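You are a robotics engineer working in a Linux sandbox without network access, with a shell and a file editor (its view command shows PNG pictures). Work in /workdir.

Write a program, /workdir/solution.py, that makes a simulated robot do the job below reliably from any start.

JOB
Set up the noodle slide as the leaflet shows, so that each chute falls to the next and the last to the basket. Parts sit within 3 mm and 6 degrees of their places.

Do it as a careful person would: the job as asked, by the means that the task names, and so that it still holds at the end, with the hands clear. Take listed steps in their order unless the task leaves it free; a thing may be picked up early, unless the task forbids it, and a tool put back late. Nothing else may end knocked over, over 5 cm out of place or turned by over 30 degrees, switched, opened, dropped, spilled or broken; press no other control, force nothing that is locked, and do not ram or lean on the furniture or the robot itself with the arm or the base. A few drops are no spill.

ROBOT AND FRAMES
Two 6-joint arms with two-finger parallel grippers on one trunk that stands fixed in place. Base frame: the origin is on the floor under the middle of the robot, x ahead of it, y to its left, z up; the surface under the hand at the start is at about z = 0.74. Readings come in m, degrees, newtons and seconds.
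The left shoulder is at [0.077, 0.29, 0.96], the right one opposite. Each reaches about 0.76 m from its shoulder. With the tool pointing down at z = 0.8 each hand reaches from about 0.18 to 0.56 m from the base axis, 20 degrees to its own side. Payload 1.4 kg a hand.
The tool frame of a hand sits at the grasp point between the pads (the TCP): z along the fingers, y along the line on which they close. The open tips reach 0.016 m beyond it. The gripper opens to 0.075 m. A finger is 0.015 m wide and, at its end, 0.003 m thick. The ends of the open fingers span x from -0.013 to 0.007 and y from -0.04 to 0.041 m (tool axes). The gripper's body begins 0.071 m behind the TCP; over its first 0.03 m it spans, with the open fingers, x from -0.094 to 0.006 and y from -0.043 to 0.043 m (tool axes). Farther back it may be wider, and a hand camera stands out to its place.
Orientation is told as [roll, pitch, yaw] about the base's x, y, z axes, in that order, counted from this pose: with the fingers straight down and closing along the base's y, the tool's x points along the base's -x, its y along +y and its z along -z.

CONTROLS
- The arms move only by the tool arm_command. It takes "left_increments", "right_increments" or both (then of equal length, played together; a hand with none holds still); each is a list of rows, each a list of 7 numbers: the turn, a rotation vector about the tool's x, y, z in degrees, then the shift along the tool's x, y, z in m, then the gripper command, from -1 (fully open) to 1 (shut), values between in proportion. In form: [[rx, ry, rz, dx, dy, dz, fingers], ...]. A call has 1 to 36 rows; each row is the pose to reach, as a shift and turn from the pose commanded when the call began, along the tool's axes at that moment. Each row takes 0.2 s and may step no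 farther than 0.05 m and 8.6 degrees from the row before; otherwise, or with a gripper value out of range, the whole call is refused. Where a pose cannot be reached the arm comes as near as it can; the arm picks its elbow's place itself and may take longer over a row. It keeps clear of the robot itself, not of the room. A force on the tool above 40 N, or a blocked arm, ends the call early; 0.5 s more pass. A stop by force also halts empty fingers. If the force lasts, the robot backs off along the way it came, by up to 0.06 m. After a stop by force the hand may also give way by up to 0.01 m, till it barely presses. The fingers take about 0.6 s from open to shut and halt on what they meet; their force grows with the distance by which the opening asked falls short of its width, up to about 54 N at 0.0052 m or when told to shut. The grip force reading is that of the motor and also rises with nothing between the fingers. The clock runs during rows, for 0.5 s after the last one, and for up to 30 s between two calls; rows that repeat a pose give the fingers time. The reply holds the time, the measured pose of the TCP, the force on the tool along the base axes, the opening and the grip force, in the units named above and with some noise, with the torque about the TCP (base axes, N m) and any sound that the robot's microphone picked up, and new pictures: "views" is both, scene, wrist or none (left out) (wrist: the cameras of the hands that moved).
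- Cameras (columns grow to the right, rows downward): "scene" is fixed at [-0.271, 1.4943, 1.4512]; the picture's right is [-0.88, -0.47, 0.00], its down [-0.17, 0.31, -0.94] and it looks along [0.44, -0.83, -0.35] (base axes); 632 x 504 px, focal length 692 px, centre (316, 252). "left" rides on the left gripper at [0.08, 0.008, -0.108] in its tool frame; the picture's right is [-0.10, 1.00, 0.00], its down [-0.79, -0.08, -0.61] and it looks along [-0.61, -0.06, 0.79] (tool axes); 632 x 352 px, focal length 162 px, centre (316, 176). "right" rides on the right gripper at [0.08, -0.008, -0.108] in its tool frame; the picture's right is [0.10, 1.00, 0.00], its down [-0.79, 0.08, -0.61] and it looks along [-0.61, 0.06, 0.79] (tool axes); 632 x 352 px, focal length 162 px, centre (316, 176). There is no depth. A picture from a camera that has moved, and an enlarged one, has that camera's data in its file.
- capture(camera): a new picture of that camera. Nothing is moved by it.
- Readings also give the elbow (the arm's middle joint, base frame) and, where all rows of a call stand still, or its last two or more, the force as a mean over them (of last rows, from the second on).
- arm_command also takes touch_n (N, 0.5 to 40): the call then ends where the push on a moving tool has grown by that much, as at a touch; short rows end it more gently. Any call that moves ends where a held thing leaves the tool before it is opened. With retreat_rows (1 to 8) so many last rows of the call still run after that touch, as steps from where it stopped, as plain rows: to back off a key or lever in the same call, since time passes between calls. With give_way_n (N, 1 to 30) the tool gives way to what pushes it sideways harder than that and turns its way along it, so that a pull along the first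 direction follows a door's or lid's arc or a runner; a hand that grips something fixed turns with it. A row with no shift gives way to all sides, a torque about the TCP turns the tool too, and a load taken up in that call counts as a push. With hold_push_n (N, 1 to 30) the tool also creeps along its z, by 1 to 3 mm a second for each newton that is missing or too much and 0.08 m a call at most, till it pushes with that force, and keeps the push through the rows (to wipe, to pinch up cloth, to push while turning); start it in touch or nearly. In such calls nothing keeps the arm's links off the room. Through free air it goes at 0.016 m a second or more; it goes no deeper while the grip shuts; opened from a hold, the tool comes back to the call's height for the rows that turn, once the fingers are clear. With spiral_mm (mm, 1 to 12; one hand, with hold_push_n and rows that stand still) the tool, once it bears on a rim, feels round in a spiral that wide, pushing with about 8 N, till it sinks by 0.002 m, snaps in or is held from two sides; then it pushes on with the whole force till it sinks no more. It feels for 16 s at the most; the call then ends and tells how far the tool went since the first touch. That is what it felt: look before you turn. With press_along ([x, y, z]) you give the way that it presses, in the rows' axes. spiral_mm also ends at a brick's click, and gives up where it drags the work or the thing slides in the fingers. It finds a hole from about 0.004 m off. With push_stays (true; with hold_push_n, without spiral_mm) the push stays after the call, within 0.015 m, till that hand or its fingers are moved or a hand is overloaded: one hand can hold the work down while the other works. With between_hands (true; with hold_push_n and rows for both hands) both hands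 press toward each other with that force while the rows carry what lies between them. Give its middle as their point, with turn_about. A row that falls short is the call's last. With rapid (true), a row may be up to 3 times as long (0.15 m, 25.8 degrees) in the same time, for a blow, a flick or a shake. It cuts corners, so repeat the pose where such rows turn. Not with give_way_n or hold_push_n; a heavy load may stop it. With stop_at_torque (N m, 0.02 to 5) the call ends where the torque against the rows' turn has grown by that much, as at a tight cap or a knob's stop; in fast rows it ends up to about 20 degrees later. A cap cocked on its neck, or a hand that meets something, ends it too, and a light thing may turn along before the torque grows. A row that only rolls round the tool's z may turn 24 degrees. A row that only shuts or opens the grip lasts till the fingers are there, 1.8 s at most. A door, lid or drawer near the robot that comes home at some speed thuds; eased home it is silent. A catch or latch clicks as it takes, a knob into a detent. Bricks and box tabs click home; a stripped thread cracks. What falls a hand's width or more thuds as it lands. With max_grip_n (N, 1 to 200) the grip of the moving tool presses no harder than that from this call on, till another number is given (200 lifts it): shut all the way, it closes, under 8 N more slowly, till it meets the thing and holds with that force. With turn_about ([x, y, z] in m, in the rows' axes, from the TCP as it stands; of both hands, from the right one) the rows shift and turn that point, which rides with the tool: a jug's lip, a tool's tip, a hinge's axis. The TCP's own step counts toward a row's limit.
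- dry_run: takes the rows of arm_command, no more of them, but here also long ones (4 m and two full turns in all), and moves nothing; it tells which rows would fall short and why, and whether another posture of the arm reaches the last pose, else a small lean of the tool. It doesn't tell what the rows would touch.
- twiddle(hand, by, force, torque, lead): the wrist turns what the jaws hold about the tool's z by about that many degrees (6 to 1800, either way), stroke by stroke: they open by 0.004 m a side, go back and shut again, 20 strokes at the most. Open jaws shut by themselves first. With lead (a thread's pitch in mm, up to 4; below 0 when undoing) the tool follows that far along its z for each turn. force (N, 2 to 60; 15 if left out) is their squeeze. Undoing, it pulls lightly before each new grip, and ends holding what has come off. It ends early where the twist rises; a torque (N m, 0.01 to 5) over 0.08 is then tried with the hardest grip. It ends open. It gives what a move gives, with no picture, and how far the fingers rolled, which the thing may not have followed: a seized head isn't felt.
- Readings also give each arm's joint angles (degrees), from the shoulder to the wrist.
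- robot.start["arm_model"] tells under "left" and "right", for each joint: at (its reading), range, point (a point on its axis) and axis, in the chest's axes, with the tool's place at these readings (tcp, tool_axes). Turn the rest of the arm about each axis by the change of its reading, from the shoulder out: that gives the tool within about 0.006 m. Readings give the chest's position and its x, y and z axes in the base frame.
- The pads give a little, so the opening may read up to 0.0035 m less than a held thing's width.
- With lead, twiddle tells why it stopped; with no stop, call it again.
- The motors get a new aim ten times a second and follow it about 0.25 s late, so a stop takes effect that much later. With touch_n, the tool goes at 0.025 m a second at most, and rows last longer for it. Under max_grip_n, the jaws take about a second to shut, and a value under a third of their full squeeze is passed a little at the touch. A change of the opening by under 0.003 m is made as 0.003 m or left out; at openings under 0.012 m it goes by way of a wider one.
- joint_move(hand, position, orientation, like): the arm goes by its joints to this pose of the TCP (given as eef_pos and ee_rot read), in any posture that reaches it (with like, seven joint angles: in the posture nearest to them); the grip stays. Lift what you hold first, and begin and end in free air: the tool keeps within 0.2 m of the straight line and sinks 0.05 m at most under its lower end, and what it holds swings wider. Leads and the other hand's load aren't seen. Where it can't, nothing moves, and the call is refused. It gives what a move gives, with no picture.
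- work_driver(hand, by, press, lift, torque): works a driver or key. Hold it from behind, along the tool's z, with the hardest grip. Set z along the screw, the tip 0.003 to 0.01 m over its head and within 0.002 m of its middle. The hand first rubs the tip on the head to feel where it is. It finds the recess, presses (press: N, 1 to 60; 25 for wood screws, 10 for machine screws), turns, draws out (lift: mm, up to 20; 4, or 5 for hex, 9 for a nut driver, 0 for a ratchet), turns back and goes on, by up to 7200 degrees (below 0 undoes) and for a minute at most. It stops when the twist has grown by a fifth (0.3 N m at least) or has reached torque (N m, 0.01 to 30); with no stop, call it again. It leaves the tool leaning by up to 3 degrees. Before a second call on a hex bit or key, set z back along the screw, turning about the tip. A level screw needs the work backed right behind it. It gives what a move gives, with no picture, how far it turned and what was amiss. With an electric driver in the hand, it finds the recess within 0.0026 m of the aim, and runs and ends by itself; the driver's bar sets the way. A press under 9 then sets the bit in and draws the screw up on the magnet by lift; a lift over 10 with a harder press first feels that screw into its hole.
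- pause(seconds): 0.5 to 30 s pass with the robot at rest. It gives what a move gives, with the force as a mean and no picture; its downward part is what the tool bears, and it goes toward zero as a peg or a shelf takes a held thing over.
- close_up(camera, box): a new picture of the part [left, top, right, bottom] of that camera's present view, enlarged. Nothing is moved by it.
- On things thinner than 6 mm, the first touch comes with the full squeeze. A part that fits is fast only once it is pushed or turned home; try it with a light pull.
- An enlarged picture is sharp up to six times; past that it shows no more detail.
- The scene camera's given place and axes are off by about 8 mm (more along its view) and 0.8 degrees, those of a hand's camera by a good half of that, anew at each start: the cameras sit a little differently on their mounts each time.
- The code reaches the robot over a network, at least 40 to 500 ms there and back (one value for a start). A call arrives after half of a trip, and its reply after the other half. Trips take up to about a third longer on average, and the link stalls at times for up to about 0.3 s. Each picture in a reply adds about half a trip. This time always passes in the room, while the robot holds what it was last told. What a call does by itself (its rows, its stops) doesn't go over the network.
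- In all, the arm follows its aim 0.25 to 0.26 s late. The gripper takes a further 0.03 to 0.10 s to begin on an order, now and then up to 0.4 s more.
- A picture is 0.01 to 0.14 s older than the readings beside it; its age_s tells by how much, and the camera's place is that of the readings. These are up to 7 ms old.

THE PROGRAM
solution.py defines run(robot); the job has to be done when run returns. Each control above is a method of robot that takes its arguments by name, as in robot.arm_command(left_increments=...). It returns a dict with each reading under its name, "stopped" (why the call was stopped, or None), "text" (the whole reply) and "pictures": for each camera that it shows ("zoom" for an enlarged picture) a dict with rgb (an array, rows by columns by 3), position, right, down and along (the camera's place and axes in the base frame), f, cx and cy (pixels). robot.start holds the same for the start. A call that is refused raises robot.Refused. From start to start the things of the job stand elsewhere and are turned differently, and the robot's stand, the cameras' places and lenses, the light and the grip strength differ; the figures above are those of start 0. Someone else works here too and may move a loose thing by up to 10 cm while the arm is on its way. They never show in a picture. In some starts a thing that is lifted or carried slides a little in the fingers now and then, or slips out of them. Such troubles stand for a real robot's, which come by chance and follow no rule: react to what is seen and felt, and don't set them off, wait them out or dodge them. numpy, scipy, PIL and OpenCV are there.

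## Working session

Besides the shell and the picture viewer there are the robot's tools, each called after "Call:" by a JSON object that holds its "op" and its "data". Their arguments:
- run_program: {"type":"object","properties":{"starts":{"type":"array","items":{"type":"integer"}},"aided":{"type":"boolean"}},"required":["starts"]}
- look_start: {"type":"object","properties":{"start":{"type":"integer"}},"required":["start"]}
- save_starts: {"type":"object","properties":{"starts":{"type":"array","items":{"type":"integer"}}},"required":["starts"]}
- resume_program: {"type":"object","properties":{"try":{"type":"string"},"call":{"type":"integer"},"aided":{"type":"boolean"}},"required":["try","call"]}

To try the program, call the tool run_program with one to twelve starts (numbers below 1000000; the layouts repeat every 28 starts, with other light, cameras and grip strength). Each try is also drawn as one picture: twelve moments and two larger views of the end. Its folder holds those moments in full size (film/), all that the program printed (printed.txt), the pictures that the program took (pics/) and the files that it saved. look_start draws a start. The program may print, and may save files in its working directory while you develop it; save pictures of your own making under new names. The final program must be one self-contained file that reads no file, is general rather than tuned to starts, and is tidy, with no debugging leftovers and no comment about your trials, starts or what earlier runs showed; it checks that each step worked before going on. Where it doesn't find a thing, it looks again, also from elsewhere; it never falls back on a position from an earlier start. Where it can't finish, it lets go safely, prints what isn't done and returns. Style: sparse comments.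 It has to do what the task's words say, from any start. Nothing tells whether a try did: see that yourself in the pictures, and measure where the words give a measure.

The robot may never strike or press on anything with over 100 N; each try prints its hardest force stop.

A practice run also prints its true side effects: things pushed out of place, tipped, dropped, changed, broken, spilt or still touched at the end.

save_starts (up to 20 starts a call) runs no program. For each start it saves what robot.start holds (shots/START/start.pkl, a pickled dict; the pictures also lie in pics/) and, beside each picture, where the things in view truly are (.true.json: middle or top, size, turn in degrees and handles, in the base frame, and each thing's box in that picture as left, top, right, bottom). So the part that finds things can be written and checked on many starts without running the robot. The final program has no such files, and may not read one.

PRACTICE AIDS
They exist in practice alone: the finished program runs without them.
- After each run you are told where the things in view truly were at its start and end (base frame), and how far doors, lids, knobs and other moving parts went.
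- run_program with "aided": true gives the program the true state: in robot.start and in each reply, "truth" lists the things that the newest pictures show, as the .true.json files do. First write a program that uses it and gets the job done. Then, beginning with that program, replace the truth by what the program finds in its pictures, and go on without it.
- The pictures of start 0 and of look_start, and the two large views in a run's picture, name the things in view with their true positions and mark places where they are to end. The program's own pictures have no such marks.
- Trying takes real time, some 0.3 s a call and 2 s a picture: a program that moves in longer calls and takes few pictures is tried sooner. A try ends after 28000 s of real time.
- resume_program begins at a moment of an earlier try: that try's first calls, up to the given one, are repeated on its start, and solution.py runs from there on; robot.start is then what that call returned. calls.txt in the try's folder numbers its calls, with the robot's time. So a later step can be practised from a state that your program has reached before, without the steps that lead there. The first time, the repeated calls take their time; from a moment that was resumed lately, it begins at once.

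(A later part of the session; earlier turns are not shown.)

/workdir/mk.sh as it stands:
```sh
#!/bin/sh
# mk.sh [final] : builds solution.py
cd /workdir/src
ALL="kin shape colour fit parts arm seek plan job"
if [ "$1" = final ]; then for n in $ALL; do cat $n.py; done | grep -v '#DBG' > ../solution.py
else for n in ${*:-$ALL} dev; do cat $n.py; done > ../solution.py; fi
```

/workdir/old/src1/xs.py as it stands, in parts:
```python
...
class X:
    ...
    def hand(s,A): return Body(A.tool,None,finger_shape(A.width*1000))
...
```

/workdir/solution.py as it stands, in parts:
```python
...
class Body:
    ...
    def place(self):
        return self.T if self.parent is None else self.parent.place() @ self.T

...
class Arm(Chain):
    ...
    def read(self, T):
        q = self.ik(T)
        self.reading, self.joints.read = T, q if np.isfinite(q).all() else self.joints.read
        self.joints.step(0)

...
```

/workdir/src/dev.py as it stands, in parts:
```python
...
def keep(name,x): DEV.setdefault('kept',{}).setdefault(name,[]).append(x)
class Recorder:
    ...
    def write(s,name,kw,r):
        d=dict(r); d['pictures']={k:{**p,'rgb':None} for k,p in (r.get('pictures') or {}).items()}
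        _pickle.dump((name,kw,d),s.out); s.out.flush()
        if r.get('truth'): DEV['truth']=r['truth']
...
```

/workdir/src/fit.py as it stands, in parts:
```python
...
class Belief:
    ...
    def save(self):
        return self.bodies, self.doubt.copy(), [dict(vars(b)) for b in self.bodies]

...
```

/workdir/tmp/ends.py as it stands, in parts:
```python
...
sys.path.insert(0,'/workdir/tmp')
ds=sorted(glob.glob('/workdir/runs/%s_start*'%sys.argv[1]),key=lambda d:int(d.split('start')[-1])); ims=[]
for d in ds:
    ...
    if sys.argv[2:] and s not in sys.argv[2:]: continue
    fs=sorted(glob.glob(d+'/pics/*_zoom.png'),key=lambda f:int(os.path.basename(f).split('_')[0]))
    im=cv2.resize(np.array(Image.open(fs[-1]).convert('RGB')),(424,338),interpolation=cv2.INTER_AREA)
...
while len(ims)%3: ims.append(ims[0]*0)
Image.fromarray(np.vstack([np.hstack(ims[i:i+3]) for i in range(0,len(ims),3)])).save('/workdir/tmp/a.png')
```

```bash
cd /workdir && sed -n 330,680p src/job.py | grep -v '#DBG'
```

```text
        """The pump is as high as it is wide, so only its socket tells which face is the top. Gives the last view taken."""
        flips, others = inv(pump.T) @ lookalikes(pump), [thing for thing in self.things if thing is not pump]

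        def signs_in(view):
            seen = settle([view], others, Part(PUMP, pump.T), [pump.T], level_doubt(pump.T, 0.004, 2), (24, 10, 4))
            return np.array([socket_shows(view, others + [seen], seen) * (seen.match > 0.6) for seen.T in seen.T @ flips])

        signs = signs_in(view)
        if signs.max() < 0.5:
            signs = signs + signs_in(self.scene_view(pump.corners(0.03)))
        for k, top in enumerate((pump.T @ flips)[:, :3, 2]):
            if signs.max() < 0.5 and signs[k] > -0.5 and abs(top[2]) < 0.5 and any(
                    self.face(arm, pump, about(EZ, rad(angle)) @ -top, [(0.09, 0)]) for angle in (0, 45, -45)):
                view = arm.view(pump.corners(0.03))
                signs = signs + signs_in(view)
        pump.T = pump.T @ flips[(signs + self.rng.uniform(0, 0.2, len(signs))).argmax()]
        return view

    def inspect(self, arm, part):
        """Measures a part from above, and sees whether its neighbours are still where they were."""
        centre = apply(part.T, part.shape.middle)
        if not self.face(arm, part, centre - arm.root, [(0.02, 0), (0.08, 0), (0.05, 0.1), (0.15, 0.05), (0.22, 0.1)]):
            raise Setback('the %s cannot be looked at' % part.kind.name)
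        before, starts, view = part.T, lookalikes(part), arm.view(part.corners(0.03))
        doubt = level_doubt(before, [0.005, 0.005, 0.0012], [1, 1, 6]) + spread(0, [0, 0, 8])
        settle([view], self.things, part, starts, doubt, (40, 20, 8, 4))
        if part.match < 0.85:
            starts, doubt = [part.T] + list(starts), doubt + level_doubt(before, [0.01, 0.01, 0.004], 0)
            starts = [cast_about([view], self.things, part, doubt, 90) for part.T in starts]
            settle([view], self.things, part, starts, doubt, (10, 4))
        if part.match < 0.85:
            leaning = tumble([view], self.things, part)
            doubt = doubt if leaning is None else leaning
        if part.match < 0.5 or norm(apply(part.T, part.shape.middle) - centre) > 0.035:
            part.T = before
            raise Setback('the %s is not where it was' % part.kind.name)
        if part.kind is PUMP:
            view = self.find_socket(arm, part, view)
            doubt = level_doubt(part.T, [0.005, 0.005, 0.002], [2, 2, 6])
        self.belief.add(part, doubt)
        self.look([view], [part], (12, 6, 3))
        near = [other for other in self.loose() if other is not part and norm((other.T - part.T)[:2, 3]) < 0.17]
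        if near and not self.fresh:
            view = arm.view(np.concatenate([other.corners(0.01) for other in near]))
            for other in near:
                copy = settle([view], [t for t in self.things if t is not other], Part(other.kind, other.T), [other.T],
                              level_doubt(other.T, [0.004, 0.004, 0.001], [1, 1, 5]), (16, 8, 4))
                if copy.seen > 50 and copy.match < 0.35:
                    raise Setback('the %s has been moved' % other.kind.name)

    def pick(self, arm, part, g):
        kind = part.kind
        arm.opening = kind.openings[g]
        self.go(arm, arm.solve(part.T @ kind.grasps[g] @ shift(z=-BACK)))
        before, view, saved = part.T, arm.view(part.corners(0.015)), self.belief.save()
        self.belief.loosen(part, level_doubt(part.T, [0.0015, 0.0015, 0.0008], 0.3))
        self.look([view], [part], (24, 10, 4))
        if part.match < 0.7:
            other, doubt = Part(kind, before), level_doubt(before, 0.004, 4)
            others = [t for t in self.things if t is not part]
            cast_about([view], others + [other], other, doubt, 60)
            if settle([view], others, other, [other.T], doubt, (10, 4)).detail > part.detail + 0.05:
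                self.belief.restore(saved)
                part.T = other.T
                self.belief.add(part, doubt)
                self.look([view], [part], (6, 3))
        change, tool = offset(before, part.T), part.T @ kind.grasps[g]
        if part.match < 0.5:
            self.shunned.append((arm, before @ kind.grasps[g]))
            self.belief.restore(saved)
            self.belief.drop(part)
            raise Setback('the %s is not seen clearly' % kind.name)
        if norm(change[:3]) > 0.007 or norm(change[3:]) > rad(5):
            return
        self.shunned.append((arm, tool))
        near = tool @ shift(z=-0.025)
        arm.straight(near, pace=0.012, rest=3)
        bias = -misfit(arm.tool, near)
        for _ in range(3):
            arm.straight(displaced(tool, bias), pace=0.006, rest=3)
            miss = misfit(arm.tool, tool)
            if norm(miss[:3]) < 0.002:
                break
            bias -= 0.7 * miss
        arm.grip(0, kind.force)
        if abs(arm.width - kind.widths[g]) > 0.005 or arm.width < 0.0006:
            arm.grip(kind.openings[g])
            self.belief.drop(part)
            raise Setback('the %s is not in the fingers' % kind.name)
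        arm.held, arm.held_width, self.origin, self.fresh, self.tries = part, arm.width, part.T, False, 0
        self.belief.hang(part, arm.fingers)
        self.belief.loosen(part, felt_at(part.T, spread([0.0008, 0.002, 0.0005], [2, 0.7, 2])))
        before = part.T
        self.look([arm.view(part.corners(0.005))], [part], (20, 10, 4))
        arm.straight(moved(displaced(tool, bias), (kind.entry + LIFT) * EZ), pace=0.008, rest=0)

    def check_hold(self, arm, *views):
        """Finds the load anew if it has slid in the fingers."""
        part, tries = arm.held, []
        before, corners = part.T, part.corners()
        sights = np.array([unit(corners - view.camera.place()[:3, 3]) for view in views])
        slide = level_doubt(part.place(), [0.001, 0.001, 0.003], 0) + felt_at(part.T, spread([0.002, 0.0003, 0.002], [1.5, 5, 1.5]))
        down = np.r_[-part.place()[2, :3], 0, 0, 0]
        visible = sum(Outline(view, part, self.things).rim.sum() for view in views)
        if visible < 25:
            return self.belief.loosen(part, slide)
        swings = [(14, carried(part.T)[:, 4] * rad(angle)) for angle in (3, -3, 6, -6, 10, -10) if len(views) > 1]
        starts = [(reach, np.zeros(6)) for reach in (0, 24, 70)] + swings
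        for n in range(len(starts) + 24 * (len(views) == 1)):
            if n >= len(starts) and max(t[1] for t in tries) > 0.75:
                break
            reach, step = starts[n] if n < len(starts) else (40, self.rng.multivariate_normal(down * self.rng.uniform(0, 0.022), 2 * slide))
            part.step(step)
            if reach:
                cast_about(views, self.things, part, slide * (reach / 35) ** 2, reach)
            fit(views, self.things, [part], [part], slide / 4, (8, 4) if reach else (4, 3))
            slid = norm(np.cross(sights, part.corners() - corners)).mean(1).max() > 0.001
            tries.append((part.detail * ramp(part.seen / visible, 0, 0.6) - 0.05 * (reach > 0), part.match, slid, part.T))
            part.T = before
        _, match, slid, after = max(tries, key=lambda t: t[0])
        if match < 0.3:
            if arm.width < min(0.004, arm.held_width / 2):
                self.lose(arm)
            raise Setback('the %s is not to be seen in the fingers' % part.kind.name)
        part.T = after if slid else before
        self.belief.loosen(part, slide * (1 if slid else 0.05))

    def measure(self, arm, seat, supports, first=False):
        """Measures the load against its place, with the hands' cameras and the scene's."""
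        part = arm.held
        points = np.r_[part.corners(0.006), apply(seat, CORNERS * 0.025)]
        views = self.all_views(arm, points) + (self.hand_views(arm, self.base.corners(0.01)) if first else [])
        self.belief.loosen(self.base, spread([0.0003, 0.0003, 0], [0, 0, 0.1]))
        self.check_hold(arm, views[0])
        saved = self.belief.save()
        for reaches in (24, 10, 5, 3), (80, 30, 12, 4):
            self.look(views, [part] + supports, reaches)
            if all(body.seen < 100 or body.match > 0.4 for body in supports):
                break
            self.belief.restore(saved)
        else:
            self.stale = self.lost = True
            raise Setback('the place of the %s is not where it was' % part.kind.name)
        if part.match < 0.8:  # the hand's own camera hardly sees its load swing between the pads
            self.belief.restore(saved)
            self.look(views, supports, reaches)
            self.check_hold(arm, *views)
            self.look(views, [part] + supports, (8, 5, 3))

    def shaken(self, arm, supports, wobble=rad(0.5)):
        """Allows for what a touch may have shifted. With no weight on it, even the riser stands upright."""
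        self.belief.loosen(arm.hand, spread(0.001, 0.3))
        self.belief.loosen(self.base, spread([0.001, 0.001, 0], [0, 0, 0.3]))
        self.rest(*supports[:-1], wobble=wobble)

    def insert(self, arm, seat, supports):
        part = arm.held
        descent = Descent(arm, seat, part.kind.entry, part.kind.slack)
        self.rest(*supports[:-1], wobble=rad(0.5))
        self.watch(arm, seat())
        self.measure(arm, seat(), supports, first=True)
        for _ in range(6):
            descent.line_up(lambda: self.measure(arm, seat(), supports))
            descent.press(0.006 if part.kind.pegged else 0.004)
            self.check_hold(arm, arm.view(part.corners(0.006)))
            if descent.left() < part.kind.entry - 0.004:
                self.shaken(arm, supports)
                self.measure(arm, seat(), supports)
                if descent.left() < 0.0045:
                    return
            descent.back_off()
            self.shaken(arm, supports)
        raise Setback('the %s does not go in' % part.kind.name)

    def rock(self, arm, slot, opening):
        """The spout's weight tips the riser in its socket unless that has been rocked back first; even then it may."""
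        part, riser = arm.held, self.support(slot)
        riser.T = riser.home
        seat, foot = self.seat(slot), apply(riser.place(), PEG_HEIGHT / 1000 * EZ)
        droop = pose(about(EY, rad(3)))
        tool = moved(seat, (misfit(part.place(), seat)[2] + 0.001) * EZ) @ droop @ inv(part.T)
        others = [thing for thing in self.things if thing not in (part, riser)]

        def tipped(T, angle):
            R = about(seat[:3, 1], rad(angle))
            return pose(R, foot - R @ foot) @ T

        arm.straight(arm.tool, pace=0.003, rest=2)
        for n in range(7):
            arm.ease(tipped(tool, -6), 0.003)
            arm.ease(tipped(tool, -2.5), 0.002)
            arm.straight(tipped(arm.target, 1.8), pace=0.002, rest=2)
            arm.creep(moved(tool, 0.001 * (1, 2, 0)[n % 3] * seat[:3, 0]), seat[:3, 0])
            arm.grip(opening, rows=16)
            views = self.all_views(arm, part.corners(0.02))
            free = settle(views, others, Part(SPOUT, seat), [tipped(seat, angle) @ droop for angle in (0, 1.5, 3)],
                          spread([0.003, 0.003, 0.001], 2), (20, 10, 4))
            if norm(misfit(free.T, seat)[:2]) < 0.0025 + 0.0005 * n or free.match < 0.5 or n == 6:
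                return
            arm.ease(free.T @ inv(part.T), 0.0015)
            arm.grip(0, SPOUT.force)
            if abs(arm.width - arm.held_width) > 0.004:
                return

    def set_down(self, arm, spot):
        descent = Descent(arm, spot, 0.0045, 0.01)
        self.check_hold(arm, arm.view(arm.held.corners(0.006)))
        descent.line_up(None)
        descent.press(0.003)

    def put(self, arm, slot, aside=False):
        """Takes the load to its slot or its planned stop; failing that, to any free place."""
        part, kind = arm.held, arm.held.kind
        solids, openings = self.solids(part), np.minimum(arm.held_width + np.array([0.019, 0.011]), OPEN)
        lay_flat = apply(self.origin, part.shape.points)[:, 2].min() < TABLE + 0.008 and kind is not RISER
        choices = [lambda: [self.stop], lambda: [self.origin] * int(lay_flat),
                   lambda: spots(part, self.things, kind.rests[:kind is not RISER]), lambda: spots(part, self.things, kind.rests[1:]),
                   lambda: spots(part, self.things, [kind.resting(hand_axes(0, rad(20)) @ part.T[:3, :3])])]
        for stops in (choice() for choice in choices[aside:]):
            if stops:
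                seats = np.array([self.seat(slot) if stop is None else stop for stop in stops])[:, None] @ kind.turns
                tools = (seats @ inv(part.T)).reshape(-1, 4, 4)
                costs = np.array([rate(arm, tools, np.full(len(tools), o), kind.entry, solids) for o in openings]) + [[0], [2]]
                costs += 0.3 * norm(np.nan_to_num(arm.ik(tools))[:, 4:])
                if np.isfinite(costs.min()):
                    break
        else:
            raise Setback('nowhere to put the %s' % kind.name)
        o, n, k = np.unravel_index(costs.argmin(), (2,) + seats.shape[:2])
        stop = stops[n]

        def seat():
            return (self.seat(slot) if stop is None else stop) @ kind.turns[k]

        self.go(arm, arm.solve(moved(seat(), (kind.entry + LIFT) * EZ) @ inv(part.T)))
        if stop is None:
            self.insert(arm, seat, self.support(slot).chain())
            if kind is SPOUT:
                self.rock(arm, slot, openings[o])
        else:
            self.set_down(arm, seat)
        left_at = part.place()
        arm.grip(openings[o])
        arm.held = None
        self.belief.drop(part)
        part.parent, part.T = None, left_at if stop is None else seat()
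        arm.straight(arm.tool @ shift(z=-BACK), pace=0.012)
        if stop is None:
            self.confirm(arm, slot, part)

    def confirm(self, arm, slot, part):
        points, supports = part.corners(0.02), self.support(slot).chain()
        views = self.all_views(arm, points)
        self.shaken(arm, supports, np.inf)
        self.look(views, supports, (40, 16, 8, 4))
        self.forget(part)
        if not self.take_stock(slot, views):
            self.things.append(part)
        self.shunned = []
        if not slot.part:
            raise Setback('the %s is not seated' % part.kind.name)

    def advance(self, slot):
        self.checked = False
        for arm in self.arms:
            if arm.held:
                self.tries += 1
                if self.lost and self.tries < 3:
                    return self.check_base()
                return self.put(arm, slot, aside=self.lost or self.tries > (8 if slot.kind is RISER else 3))
        if self.stale:
            return self.survey()
        parts = [part for part in self.loose() if part.kind is slot.kind]
        astray = [part for part in parts if level_at(part.corners(), [self.base]) > TABLE and part.corners()[:, 2].min() > TABLE + 0.004]
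        stage = plan(self.arms, self.things, astray or parts, self.seat(slot), self.shunned)
        stage = stage or parts and make_room(self.arms, self.things, parts, self.seat(slot))
        if not stage:
            raise Setback('no %s within reach' % slot.kind.name)
        part, arm, g, self.stop = stage
        if part in self.belief.bodies:
            self.pick(arm, part, g)
        else:
            self.inspect(arm, part)

    def recover(self):
        """Gets the hands clear; with nothing in them, everything is looked at anew."""
        for arm in self.arms:
            if arm.held and abs(arm.width - arm.held_width) > min(0.005, arm.held_width / 2):
                self.lose(arm)
        self.stale = self.stale or not any(arm.held for arm in self.arms)
        for arm in self.arms:
            if gaps(arm, arm.q[None], arm.width, self.solids(arm.held), arm.held)[0] < 0.005:
                arm.straight(moved(arm.tool, LIFT * EZ) if arm.held else arm.tool @ shift(z=-BACK), pace=0.008)

    def work(self):
        setbacks, troubled = 0, False
        while setbacks < PATIENCE and self.surveys < MOST_SURVEYS:
            slot = next((slot for slot in self.slots if not slot.part), None)
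            try:
                if troubled:
                    troubled = False
                    self.recover()
                elif not self.things:
                    self.calibrate()
                elif slot:
                    self.advance(slot)
                elif not self.checked:
                    self.look_round(VANTAGES[:3])
                    self.checked = True
                else:
                    return
            except self.mishaps:
                setbacks, troubled = setbacks + 1, True
        self.let_go(slot)
        print('Not in place:', ', '.join(slot.name for slot in self.slots if not slot.part))

    def let_go(self, slot):
        for arm in sorted(self.arms, key=lambda arm: not arm.held) * 3:
            with contextlib.suppress(*self.mishaps):
                self.recover()
                if arm.held:
                    self.put(arm, slot, aside=True)
                self.dismiss()
                self.travel(arm, arm.parking)


def run(robot):
    Job(robot).work()
```

```bash
cd /workdir && cat > tmp/pv.py <<'EOF'
# pv.py RUN:START from to [step] : montage of the program's pictures
import sys,glob,os,cv2,numpy as np
from PIL import Image
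d='/workdir/runs/'+sys.argv[1].replace(':','_start'); a,b=int(sys.argv[2]),int(sys.argv[3]); st=int(sys.argv[4]) if sys.argv[4:] else 1
fs=sorted(glob.glob(d+'/pics/*_zoom.png'),key=lambda f:int(os.path.basename(f).split('_')[0]))
fs=[f for f in fs if a<=int(os.path.basename(f).split('_')[0])<=b][::st][:48]; ims=[]
n=6 if len(fs)>20 else 4; w=1500//n; h=int(w*0.7)
for f in fs:
    im=cv2.resize(np.array(Image.open(f).convert('RGB')),(w,h),interpolation=cv2.INTER_AREA)
    cv2.putText(im,os.path.basename(f).split('_')[0],(4,16),0,0.55,(255,0,0),2); ims.append(im)
while len(ims)%n: ims.append(ims[0]*0)
Image.fromarray(np.vstack([np.hstack(ims[i:i+n]) for i in range(0,len(ims),n)])).save('/workdir/tmp/a.png')
EOF
python3 tmp/pv.py 038:27 700 1400 4; ls runs/038_start27/pics/*_zoom.png | sed 's/.*\///; s/_zoom.png//' | sort -n | awk '$1>700 && $1<1400' | tr '\n' ' '
```

```text
701 702 703 708 709 710 719 720 721 722 725 726 727 731 732 734 738 743 744 745 746 747 750 751 752 767 768 769 770 773 774 775 780 782 787 790 800 803 807 810 819 821 825 828 838 840 844 847 856 859 863 866 875 877 881 884 894 896 901 904 913 915 920 923 934 936 940 943 952 954 958 961 971 973 977 980 989 991 996 999 1009 1011 1015 1018 1027 1029 1033 1036 1046 1048 1052 1055 1064 1066 1070 1073 1082 1084 1088 1091 1100 1102 1106 1109 1120 1122 1127 1130 1139 1141 1145 1148 1157 1160 1164 1167 1176 1178 1182 1185 1194 1196 1200 1205 1214 1215 1217 1221 1224 1232 1233 1235 1239 1242 1253 1254 1257 1261 1264 1274 1275 1277 1281 1284 1293 1294 1296 1300 1303 1314 1315 1318 1322 1325 1336 1337 1340 1344 1347 1357 1358 1361 1366 1370 1379 1381 1385 1388 1397 
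```

View /workdir/tmp/a.png

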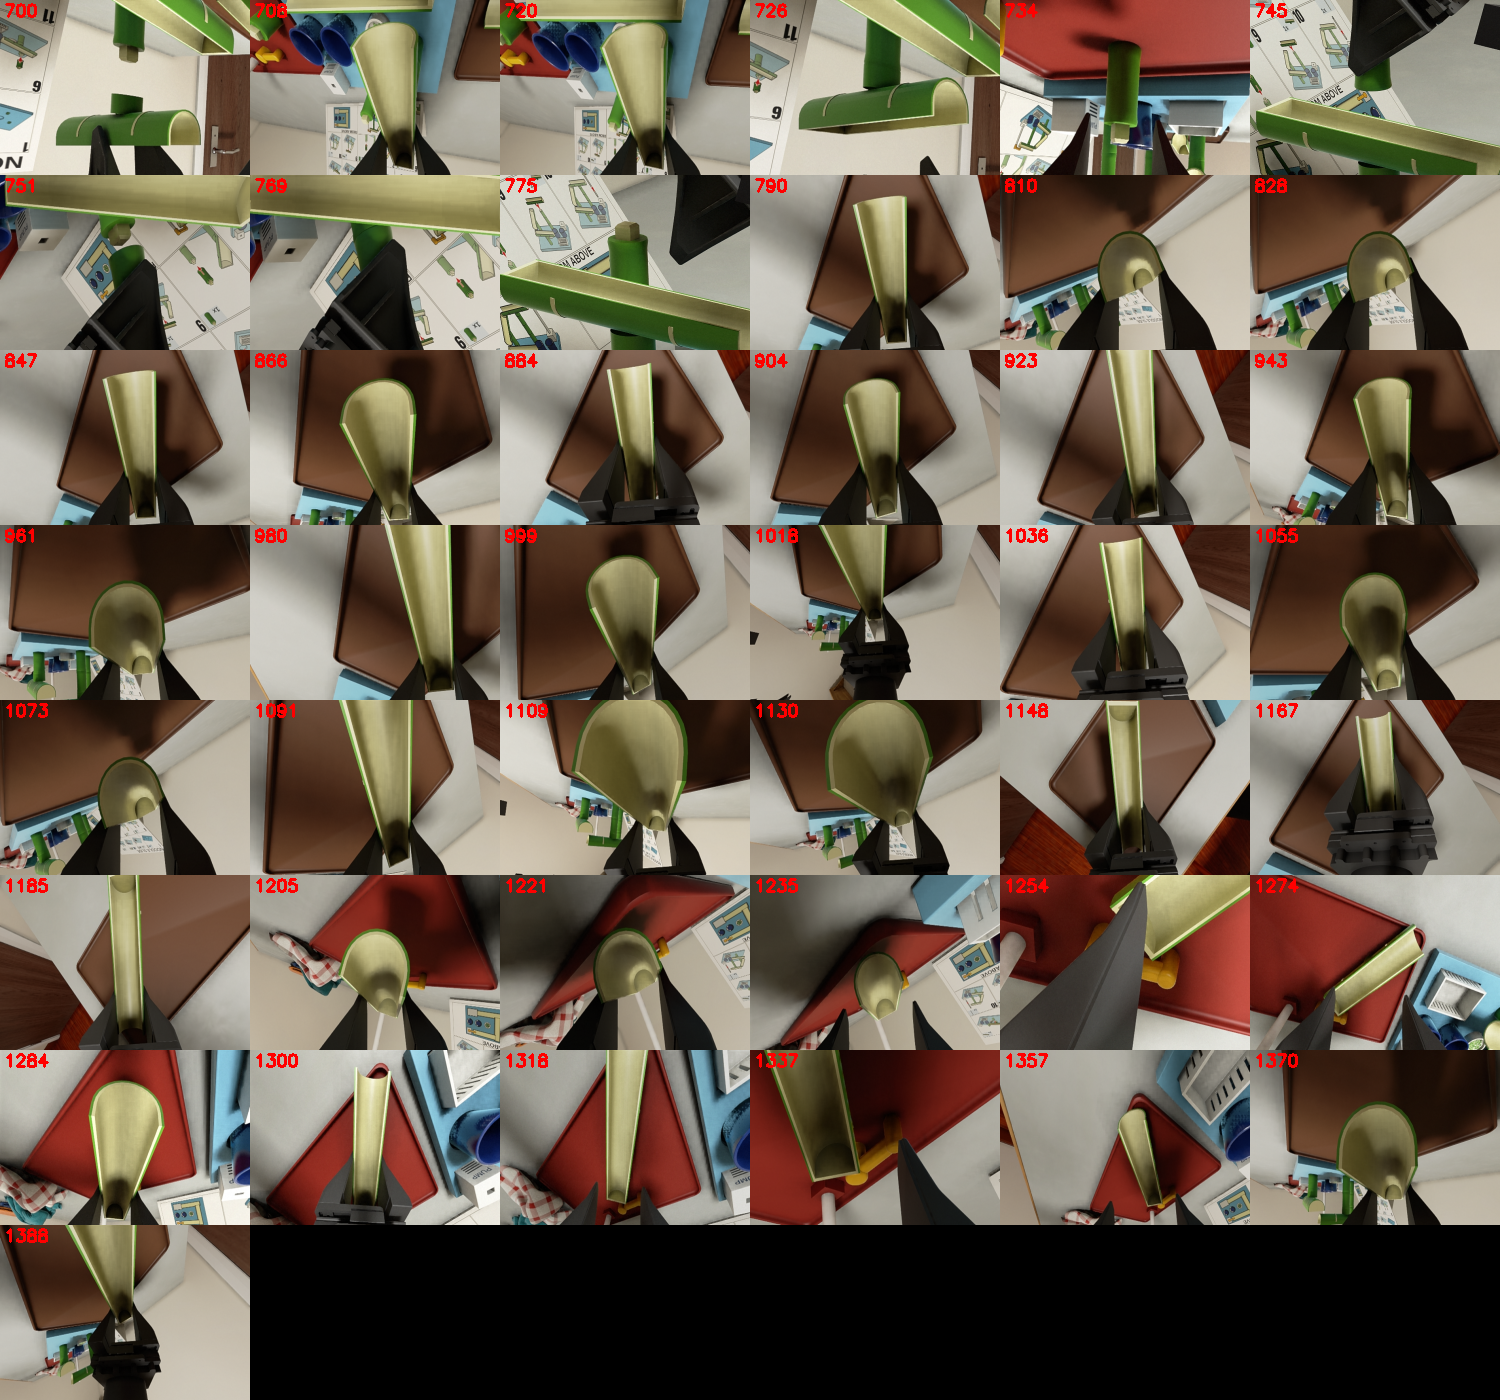

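```bash
cd /workdir; sed -n 1,68p src/plan.py; cat tmp/pl.py; cat src/dev.py | head -60
```

```text
# ---------------------------------------------------------------------- planning

BACK, LIFT, SAG, HOP = 0.06, 0.028, 0.015, 7.0
FURNITURE = [solid(2000, 2000, 0, 1000 * TABLE), solid(168, 450, 0, 868), rod(60, 0, 2000),
             rod(70, 0, 1000, (60, 300)), rod(70, 0, 1000, (60, -300))]


def gaps(arm, q, width, solids, load=None):
    """The room left round the arm, the hand and its load, for rows of joint angles."""
    (centres, radii), n = arm.balls(q, width), len(arm.BALLS)
    groups = [(centres[:, :n], radii[:n]), (centres[:, n:], radii[n:])]
    if load:
        skin = apply(arm.fk(q) @ load.T, load.kind.skin)
        groups += [(skin, 0.005), (skin - SAG * EZ, 0.005)]
    return np.min([clearance(c, r, solids) for c, r in groups], 0)


def rate(arm, tools, openings, entry, solids):
    """The cost of working at each tool pose: coming or going along the fingers, and straight up or down."""
    ways = [tools, moved(tools, 0.006 * EZ), moved(tools, (entry + LIFT) * EZ), tools @ shift(z=-BACK / 2), tools @ shift(z=-BACK)]
    q, cost = arm.ik(np.stack(ways, 1)), np.full(len(tools), np.inf)
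    margin = arm.margin(q).min(1)
    for opening in np.unique(openings):
        k = np.flatnonzero((margin > rad(3)) & (openings == opening))
        if len(k):
            gap = gaps(arm, q[k].reshape(-1, 6), opening, solids).reshape(len(k), -1)
            tight = ramp(gap[:, 1:].min(1), 0.01, 0) ** 2 + ramp(margin[k], rad(18), rad(3)) ** 2
            tight += ramp(q[k, :, 2].min(1), rad(-38), rad(-67)) ** 2
            cost[k] = np.where(gap.min(1) > 0, 5 * tight, np.inf)
    return cost


def grasp_costs(arm, kind, T, solids, dearest=np.inf):
    costs, k = np.full(len(kind.costs), np.inf), kind.costs < dearest
    costs[k] = rate(arm, T @ kind.grasps[k], kind.openings[k], kind.entry, solids) + kind.costs[k] / 2
    return costs


def by_family(kind, costs):
    """The least cost among grasps that the part's symmetry makes alike."""
    least = np.full(kind.family.max() + 1, np.inf)
    np.minimum.at(least, kind.family, costs)
    return least


def spots(part, things, rests):
    """Free places, spread over the trays and the table's front, where a part can be set down."""
    kind, others = part.kind, [t for t in things if t is not part]
    solids, out = [block for t in others for block in t.solids()], []
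    for rest in rests:
        span = 2 * math.pi / (len(kind.turns) if abs(rest[2, 2]) > 0.99 else 1)
        for yaw in np.arange(0, span - 0.01, rad(45)):
            places = grid(np.arange(0.29, 0.62, 0.02), np.arange(-0.5, 0.51, 0.02), [TABLE])
            places[:, 2] = [level_at(p, others) for p in places]
            poses = upright(places, yaw) @ rest
            skin = apply(poses, kind.skin)
            strip = (places[:, 0] < 0.38) & (np.abs(places[:, 1]) < 0.35) & (skin[..., 0].min(1) > 0.26)
            usable = np.where(places[:, 2] > TABLE, places[:, 2] < TABLE + 0.01, strip)
            room = clearance(skin + 0.001 * EZ, 0, solids)
            skin[..., 2] = TABLE + 0.04
            free = np.where(usable & (room > 0), clearance(skin, 0, solids, 0.06), 0)
            for _ in range(8):
                k = free.argmax()
                if free[k] > 0.015:
                    out.append(poses[k])
                    free[norm(places - places[k]) < 0.11] = 0
from util import *
G=load('kin','shape','colour','fit','parts','arm','seek','plan'); globals().update(G); G['say']=print
import time
NAMES={'post piece':POST,'dipping cup':CUP,'spring onion dish':DISH,'water pump':PUMP,'noodle basket':BASKET,'bamboo chute':CHUTE,'riser pipe':RISER,'noodle slide base':BASE}
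class R: pass
def world(s,rng):
    tr={}
    for c in ['scene','left','right']:
        for t in json.load(open(f'/workdir/shots/{s}/pics/000_{c}.true.json'))['things']: tr[(t['name'],tuple(t['centre']))]=t
    things=[]
    for t in tr.values():
        k=NAMES.get(t['name'])
        if not k: continue
        rest=k.rests[1] if k is CHUTE and t['centre'][2]<0.76 else k.rests[0]
        T=upright((0,0,0),rad(t['yaw']))@rest; T=moved(T,np.array(t['centre'])-apply(T,k.shape.middle))
        if k is BASE: T[2,3]=0.74
        things.append(Part(k,T))
    base=[t for t in things if t.kind is BASE][0]
    ri=[t for t in things if t.kind is RISER]
    if ri:
        ri=ri[0]; tray=Part(FIXTURES[0],upright((*apply(ri.T,(-0.064,-0.076,0))[:2],0.74),yaw_of(ri.T)+np.pi/2)); things.append(tray)
        while True:
            sp=Part(SPOUT,upright(apply(tray.T,(rng.uniform(0,0.1),rng.uniform(-0.08,0.1),0.005)),rng.uniform(0,7)))
            if clearance(apply(sp.T,SPOUT.skin)[None]+0.012*EZ,0,[b for t in things for b in t.solids()])[0]>0.008: break
        things.append(sp)
    far=apply(base.T,CORNERS*(0.15,0.118,0))[:,0].max()
    things.append(Part(FIXTURES[2],upright((far+0.04,base.T[1,3]-0.04,0.74))))
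    r=R(); r.start=pickle.load(open(f'/workdir/shots/{s}/start.pkl','rb')); B=Belief()
    return things,base,[Arm(r,sd,B) for sd in ('left','right')]
def lean_of(T): return deg(np.arccos(-T[2,2]))
if __name__=='__main__':
  for s in map(int,sys.argv[1:]):
    things,base,arms=world(s,np.random.default_rng(s)); out=[]; t0=time.time()
    for slot in leaflet_steps():
        parts=[p for p in things if p.kind is slot.kind and not getattr(p,'done',0)]; txt=slot.kind.name[:2]+':'
        if not parts: out.append(txt+'-'); continue
        for hop in range(4):
            cost,step=plan(arms,things,parts,base.T@slot.home)
            if step is None: txt+='FAIL'; part=parts[0]; break
            part,arm,g,stop=step; txt+='%s%.0f[w%.0f]/%.0f'%(arm.side[0].upper(),cost,1000*part.kind.widths[g],lean_of((base.T@slot.home if stop is None else stop)@part.kind.grasps[g]))
            if stop is None: break
            part.T=stop; txt+='>'; parts=[part]
        part.T=base.T@slot.home; part.done=True; out.append(txt)
    print(s,'%.0fs'%(time.time()-t0),*out,flush=True)


import pickle as _pickle, time as _time, io as _io
np.set_printoptions(precision=2,suppress=True,linewidth=220)
_LOG=[None]; _T0=_time.time(); DEV={'rounds':9,'calls':0,'pics':0,'truth':{}, 'time':0}
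def say(*a):
    if _LOG[0] is None: _LOG[0]=open(DEV.get('logname','log.txt'),'w')
    print('[%d p%d %ds]'%(DEV['calls'],DEV['pics'],_time.time()-_T0),*[round(float(x),2) if isinstance(x,(float,np.floating)) else x for x in a],file=_LOG[0],flush=True)
def mmdeg(d): return (np.asarray(d)*[1000,1000,1000,57.3,57.3,57.3]).round(1)
def sd(C): return mmdeg(np.sqrt(np.diag(C)))
def where(T): return '(%.0f %.0f %.0f y%.0f t%.0f)'%(*(1000*T[:3,3]),deg(yaw_of(T)),deg(tilt_of(T)))
def keep(name,x): DEV.setdefault('kept',{}).setdefault(name,[]).append(x)
class Recorder:
    def __init__(s,robot):
        s.robot,s.start,s.Refused,s.out=robot,robot.start,robot.Refused,open('calls.pkl','wb'); s.write('start',{},robot.start)
    def write(s,name,kw,r):
        d=dict(r); d['pictures']={k:{**p,'rgb':None} for k,p in (r.get('pictures') or {}).items()}
        _pickle.dump((name,kw,d),s.out); s.out.flush()
        if r.get('truth'): DEV['truth']=r['truth']
    def __getattr__(s,name):
        def call(**kw):
            r=getattr(s.robot,name)(**kw); DEV['calls']+=1; DEV['pics']+=len(r.get('pictures') or {}); s.write(name,kw,r)
            for p in (r.get('pictures') or {}).values(): p['n']=DEV['calls']
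            if name=='arm_command':
                t=[l for l in r['text'].split('\n') if not l.startswith(('left_','right_','time','chest')) and 'joints allow' not in l and 'stops so far' not in l]
                if t or r['stopped']: say('  NOTE',r['stopped'],str(t)[:300])
            return r
        return call
PATIENCE=8
_run=run
def run(robot):
    try: _run(robot if DEV.get('replay') else Recorder(robot))
    except BaseException:
        import traceback; say(traceback.format_exc()); raise
    finally:
        if 'kept' in DEV and not DEV.get('replay'): _pickle.dump(DEV['kept'],open('kept.pkl','wb'))
_NAMES={'post':'post piece','cup':'dipping cup','dish':'spring onion dish','pump':'water pump','basket':'noodle basket','chute':'bamboo chute','riser':'riser pipe','base':'noodle slide base'}
def true_of(part,base):
    """estimate minus truth, in the base's frame"""
    T=DEV['truth']; ts=[t for v in (T.values() if isinstance(T,dict) else [T]) for t in (v['things'] if isinstance(v,dict) else v)] if T else []
    for t in ts:
        if t['name']==_NAMES['base']: DEV['tb']=t
    ts=[t for t in ts if t['name']==_NAMES.get(part.kind.name)]
    if not ts or 'tb' not in DEV: return ''
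    B=upright((*DEV['tb']['centre'][:2],0.74),rad(DEV['tb']['yaw'])); P=B@inv(base.place())@part.place(); c=apply(P,part.shape.middle)
    t=min(ts,key=lambda t:norm(c-t['centre']))
    return 'ERR(%.0f %.0f %.0f y%.0f t%.0f/%s)'%(*(1000*(c-t['centre'])),wrap(deg(yaw_of(P))-t['yaw'],360/len(part.kind.turns)),deg(tilt_of(P)),t.get('tilt'))
def snap(job,views,sought):
    if DEV.get('replay'): return
    if 'snaps' not in DEV: DEV['snaps']=open('snaps.pkl','wb')
    for v in views:
        scr=[('palm' if b.shape is PALM else 'cam' if b.shape is CAMERA_HOUSING else 2*abs(b.shape.points[:,1]).min(),b.place()) for b in v.screen]
        _pickle.dump((v.n,v.camera.place(),v.f,v.centre,v.grey,scr,[(t.kind.name,t.place(),t in sought) for t in job.things]),DEV['snaps'])
    DEV['snaps'].flush()
```

```bash
cd /workdir && ./mk.sh && tail -5 solution.py && sed -n '774,784p' runs/038_start27/calls.txt
```

```text
    if 'snaps' not in DEV: DEV['snaps']=open('snaps.pkl','wb')
    for v in views:
        scr=[('palm' if b.shape is PALM else 'cam' if b.shape is CAMERA_HOUSING else 2*abs(b.shape.points[:,1]).min(),b.place()) for b in v.screen]
        _pickle.dump((v.n,v.camera.place(),v.f,v.centre,v.grey,scr,[(t.kind.name,t.place(),t in sought) for t in job.things]),DEV['snaps'])
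    DEV['snaps'].flush()
774 1663.2 s arm_command
775 1664.4 s arm_command
776 1666.1 s arm_command
777 1669.1 s arm_command
778 1687.2 s arm_command
779 1687.3 s close_up
780 1704.1 s arm_command
781 1704.2 s close_up
782 1706.5 s arm_command
783 1709.0 s arm_command
784 1710.6 s arm_command
```

```bash
cd /workdir && cat > src/xq.py <<'EOF'


_plan=plan
def plan(arms,things,parts,slot,shunned=()):
    keep('plan',dict(things=[(t.kind.name,t.place(),t in parts) for t in things],slot=slot,shunned=[(a.side,g) for a,g in shunned],
        arms=[(a.joints.error.copy(),a.hand.T,a.fingers.T,a.q) for a in arms]))
    if len(DEV['kept']['plan'])>12: raise KeyboardInterrupt
    return _plan(arms,things,parts,slot,shunned)
_run2=run
def run(robot):
    try: _run2(robot)
    except KeyboardInterrupt: pass
EOF
./mk.sh && cat src/xq.py >> solution.py; grep -n "class Arm" -A48 src/arm.py | head -120
```

```text
39:class Arm(Chain):
40-    """Angles are the true ones: the readings with the learnt errors put right."""
41-    FLEX = spread(0.0008, 0.2)
42-    BALLS = [(1, (0.02, 0, 0.17), 0.06), (2, (0.04, 0, 0.29), 0.06), (2, (0.11, 0, 0.324), 0.05),
43-             (2, (0.19, 0, 0.324), 0.05), (2, (0.265, 0, 0.324), 0.055), (3, (0.3, 0, 0.36), 0.045),
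44-             (3, (0.339, 0, 0.384), 0.05)]
45-
46-    def __init__(self, robot, side, belief):
47-        self.robot, self.side, self.belief, self.sign = robot, side, belief, 1 if side == 'left' else -1
48-        super().__init__(self.sign)
49-        self.joints = belief.add(Joints(self), np.eye(6) * rad(2) ** 2)
50-        self.hand = belief.add(Body(np.eye(4), PALM, self.joints), self.FLEX)
51-        self.fingers = belief.add(Body(np.eye(4), None, self.hand), spread(0.0006, 0.3))
52-        self.outside, self.other = [self.hand, self.fingers, Body(np.eye(4), CAMERA_HOUSING, self.hand)], None
53-        self.note(robot.start)
54-        self.aim, self.opening, self.held, self.held_width = self.reading, OPEN, None, 0.0
55-        self.mount = inv(self.reading) @ camera_of(robot.start['pictures'][side])
56-        self.eye = Eye(robot, side, belief.add(Body(self.mount, None, self.hand), spread(0.004, 0.5)))
57-        self.parking = rad([25 * self.sign, -35, 25, 25, 0, 0])
58-
59-    @property
60-    def q(self):
61-        return self.joints.read + self.joints.error
62-
63-    @property
64-    def tool(self):
65-        return self.fingers.place()
66-
67-    @property
68-    def target(self):
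69-        return self.fk(self.ik(self.aim) + self.joints.error) @ self.hand.T @ self.fingers.T
70-
71-    def solve(self, tools):
72-        """Joint angles that come as near to the tool poses as the joints allow."""
73-        q = self.ik(tools @ inv(self.hand.T @ self.fingers.T), math.cos(rad(12)))
74-        return np.clip(q, self.LOW + self.joints.error + rad(1), self.HIGH + self.joints.error - rad(1))
75-
76-    def note(self, reply):
77-        turn = Rotation.from_euler('xyz', reply[self.side + '_ee_rot'], degrees=True).as_matrix()
78-        self.width, self.force = reply[self.side + '_width'], np.array(reply[self.side + '_ft_force'])
79-        self.fingers.shape = fingers_shape(self.width)
80-        before = self.joints.read
81-        self.read(pose(turn @ TOOL_DOWN, reply[self.side + '_eef_pos']))
82-        keep = 0.95 * math.exp(-norm(self.joints.read - before) / rad(25))
83-        self.hand.T = blend(np.eye(4), self.hand.T, keep)
84-        self.belief.loosen(self.hand, (1 - keep ** 2) * self.FLEX, keep)
85-
86-    def read(self, T):
87-        q = self.ik(T)
```

Call:
{"op": "resume_program", "data": {"try": "038_start27", "call": 777, "aided": true}}

```text
start 27: the program crashed; ended at 1669 s after 0 calls; force stops 0; side effects: none; picture: runs/039_start27/film.png
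truly, at the start (base frame, m): noodle slide base middle [0.537, 0.027, 0.757], turned -91.0 degrees; post piece middle [0.439, -0.18, 0.776], turned -90.0 degrees; bamboo chute middle [0.443, 0.306, 0.77], turned -90.0 degrees; post piece middle [0.52, -0.185, 0.776], turned 141.0 degrees; post piece middle [0.439, -0.24, 0.776], turned -90.0 degrees; bamboo chute middle [0.517, 0.306, 0.77], turned -90.0 degrees; post piece middle [0.503, -0.24, 0.776], turned -90.0 degrees; post piece middle [0.439, -0.3, 0.776], turned -90.0 degrees; post piece middle [0.503, -0.3, 0.776], turned -90.0 degrees; bamboo chute middle [0.591, 0.306, 0.77], turned -90.0 degrees; dipping cup middle [0.445, -0.37, 0.77], turned -90.0 degrees; dipping cup middle [0.535, -0.424, 0.77], turned 33.0 degrees; noodle basket middle [0.532, 0.473, 0.764], turned -90.0 degrees; spring onion dish middle [0.447, 0.473, 0.757], turned -90.0 degrees; water pump middle [0.583, -0.19, 0.77], turned -90.0 degrees; riser pipe middle [0.592, -0.375, 0.848], turned -90.0 degrees
truly, at the end (base frame, m): noodle slide base middle [0.537, 0.027, 0.757], turned -91.0 degrees; post piece middle [0.563, 0.122, 0.793], turned -91.0 degrees; bamboo chute middle [0.467, 0.064, 0.837], turned -91.0 degrees; post piece middle [0.622, 0.026, 0.893], turned 89.0 degrees; post piece middle [0.468, 0.063, 0.793], turned -91.0 degrees; bamboo chute middle [0.506, 0.435, 0.77], turned 136.0 degrees; post piece middle [0.564, 0.121, 0.843], turned -91.0 degrees; post piece middle [0.622, 0.026, 0.793], turned -91.0 degrees; post piece middle [0.622, 0.026, 0.843], turned -91.0 degrees; bamboo chute middle [0.564, 0.121, 0.887], turned 179.0 degrees; dipping cup middle [0.544, -0.017, 0.779], turned -74.0 degrees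; dipping cup middle [0.543, -0.083, 0.779], turned 158.0 degrees; noodle basket middle [0.466, -0.063, 0.765], turned 89.0 degrees; spring onion dish middle [0.545, 0.054, 0.766], turned -148.0 degrees; water pump middle [0.62, -0.094, 0.771], turned -90.0 degrees; riser pipe middle [0.592, -0.375, 0.848], turned -90.0 degrees
Traceback (most recent call last):
  File "solution.py", line 2248, in run
    try: _run2(robot)
         ~~~~~^^^^^^^
  File "solution.py", line 2215, in run
    try: _run(robot if DEV.get('replay') else Recorder(robot))
         ~~~~^^^^^^^^^^^^^^^^^^^^^^^^^^^^^^^^^^^^^^^^^^^^^^^^^
  File "solution.py", line 2183, in run
    Job(robot).work()
    ~~~^^^^^^^
  File "solution.py", line 1596, in __init__
    self.arms = [Arm(robot, side, self.belief) for side in ('left', 'right')]
                 ~~~^^^^^^^^^^^^^^^^^^^^^^^^^^
  File "solution.py", line 982, in __init__
    self.mount = inv(self.reading) @ camera_of(robot.start['pictures'][side])
                                               ~~~~~~~~~~~~~~~~~~~~~~~^^^^^^
KeyError: 'left'
```

```bash
cd /workdir && python3 - <<'EOF'
s=open('src/xq.py').read()
s=s.replace("    try: _run2(robot)","    robot.start['pictures']={c:robot.capture(camera=c)['pictures'][c] for c in ('scene','left','right')}\n    try: _run2(robot)")
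open('src/xq.py','w').write(s)
EOF
./mk.sh && cat src/xq.py >> solution.py
```

```text
(no output)
```

Call:
{"op": "resume_program", "data": {"try": "038_start27", "call": 777, "aided": true}}

```text
start 27: the program ran to its end; ended at 1769 s after 57 calls; force stops 0; side effects: none; picture: runs/040_start27/film.png
truly, at the start (base frame, m): noodle slide base middle [0.537, 0.027, 0.757], turned -91.0 degrees; post piece middle [0.439, -0.18, 0.776], turned -90.0 degrees; bamboo chute middle [0.443, 0.306, 0.77], turned -90.0 degrees; post piece middle [0.52, -0.185, 0.776], turned 141.0 degrees; post piece middle [0.439, -0.24, 0.776], turned -90.0 degrees; bamboo chute middle [0.517, 0.306, 0.77], turned -90.0 degrees; post piece middle [0.503, -0.24, 0.776], turned -90.0 degrees; post piece middle [0.439, -0.3, 0.776], turned -90.0 degrees; post piece middle [0.503, -0.3, 0.776], turned -90.0 degrees; bamboo chute middle [0.591, 0.306, 0.77], turned -90.0 degrees; dipping cup middle [0.445, -0.37, 0.77], turned -90.0 degrees; dipping cup middle [0.535, -0.424, 0.77], turned 33.0 degrees; noodle basket middle [0.532, 0.473, 0.764], turned -90.0 degrees; spring onion dish middle [0.447, 0.473, 0.757], turned -90.0 degrees; water pump middle [0.583, -0.19, 0.77], turned -90.0 degrees; riser pipe middle [0.592, -0.375, 0.848], turned -90.0 degrees
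truly, at the end (base frame, m): noodle slide base middle [0.537, 0.027, 0.757], turned -91.0 degrees; post piece middle [0.563, 0.122, 0.793], turned -91.0 degrees; bamboo chute middle [0.467, 0.064, 0.837], turned -91.0 degrees; post piece middle [0.622, 0.026, 0.893], turned 89.0 degrees; post piece middle [0.468, 0.063, 0.793], turned -91.0 degrees; bamboo chute middle [0.506, 0.435, 0.77], turned 136.0 degrees; post piece middle [0.564, 0.121, 0.843], turned -91.0 degrees; post piece middle [0.622, 0.026, 0.793], turned -91.0 degrees; post piece middle [0.622, 0.026, 0.843], turned -91.0 degrees; bamboo chute middle [0.564, 0.121, 0.887], turned 179.0 degrees; dipping cup middle [0.544, -0.017, 0.779], turned -74.0 degrees; dipping cup middle [0.543, -0.083, 0.779], turned 158.0 degrees; noodle basket middle [0.466, -0.063, 0.765], turned 89.0 degrees; spring onion dish middle [0.545, 0.054, 0.766], turned -148.0 degrees; water pump middle [0.62, -0.094, 0.771], turned -90.0 degrees; riser pipe middle [0.592, -0.375, 0.848], turned -90.0 degrees
Not in place: pump, basket, cup, cup, dish, post, post, post, lowest chute, post, post, middle chute, post, highest chute, riser, spout
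```

```bash
cd /workdir; N=70 W=190 ./lg 040:27 1 5000 'PICK|aim|put|SETB|NOTE|find (leaf|chute|.*tray)|Error'
```

```text
6 SETBACK the base is not to be seen 
12 SETBACK the base is not to be seen 
18 SETBACK the base is not to be seen 
24 SETBACK the base is not to be seen 
30 SETBACK the base is not to be seen 
36 SETBACK the base is not to be seen 
42 SETBACK the base is not to be seen 
48 SETBACK the base is not to be seen 
```

```bash
cd /workdir && cat > src/xq.py <<'EOF'


_plan=plan
def plan(arms,things,parts,slot,shunned=()):
    keep('plan',dict(n=DEV['calls'],things=[(t.kind.name,t.place(),t in parts) for t in things],slot=slot,shunned=[(a.side,g) for a,g in shunned],
        arms=[(a.joints.error.copy(),a.hand.T,a.fingers.T,a.q) for a in arms]))
    if len(shunned)>6: raise KeyboardInterrupt
    return _plan(arms,things,parts,slot,shunned)
_run2=run
def run(robot):
    try: _run2(robot)
    except KeyboardInterrupt: pass
EOF
./mk.sh && cat src/xq.py >> solution.py; python3 tmp/pv.py 037:18 1 1350 10
```

```text
(no output)
```

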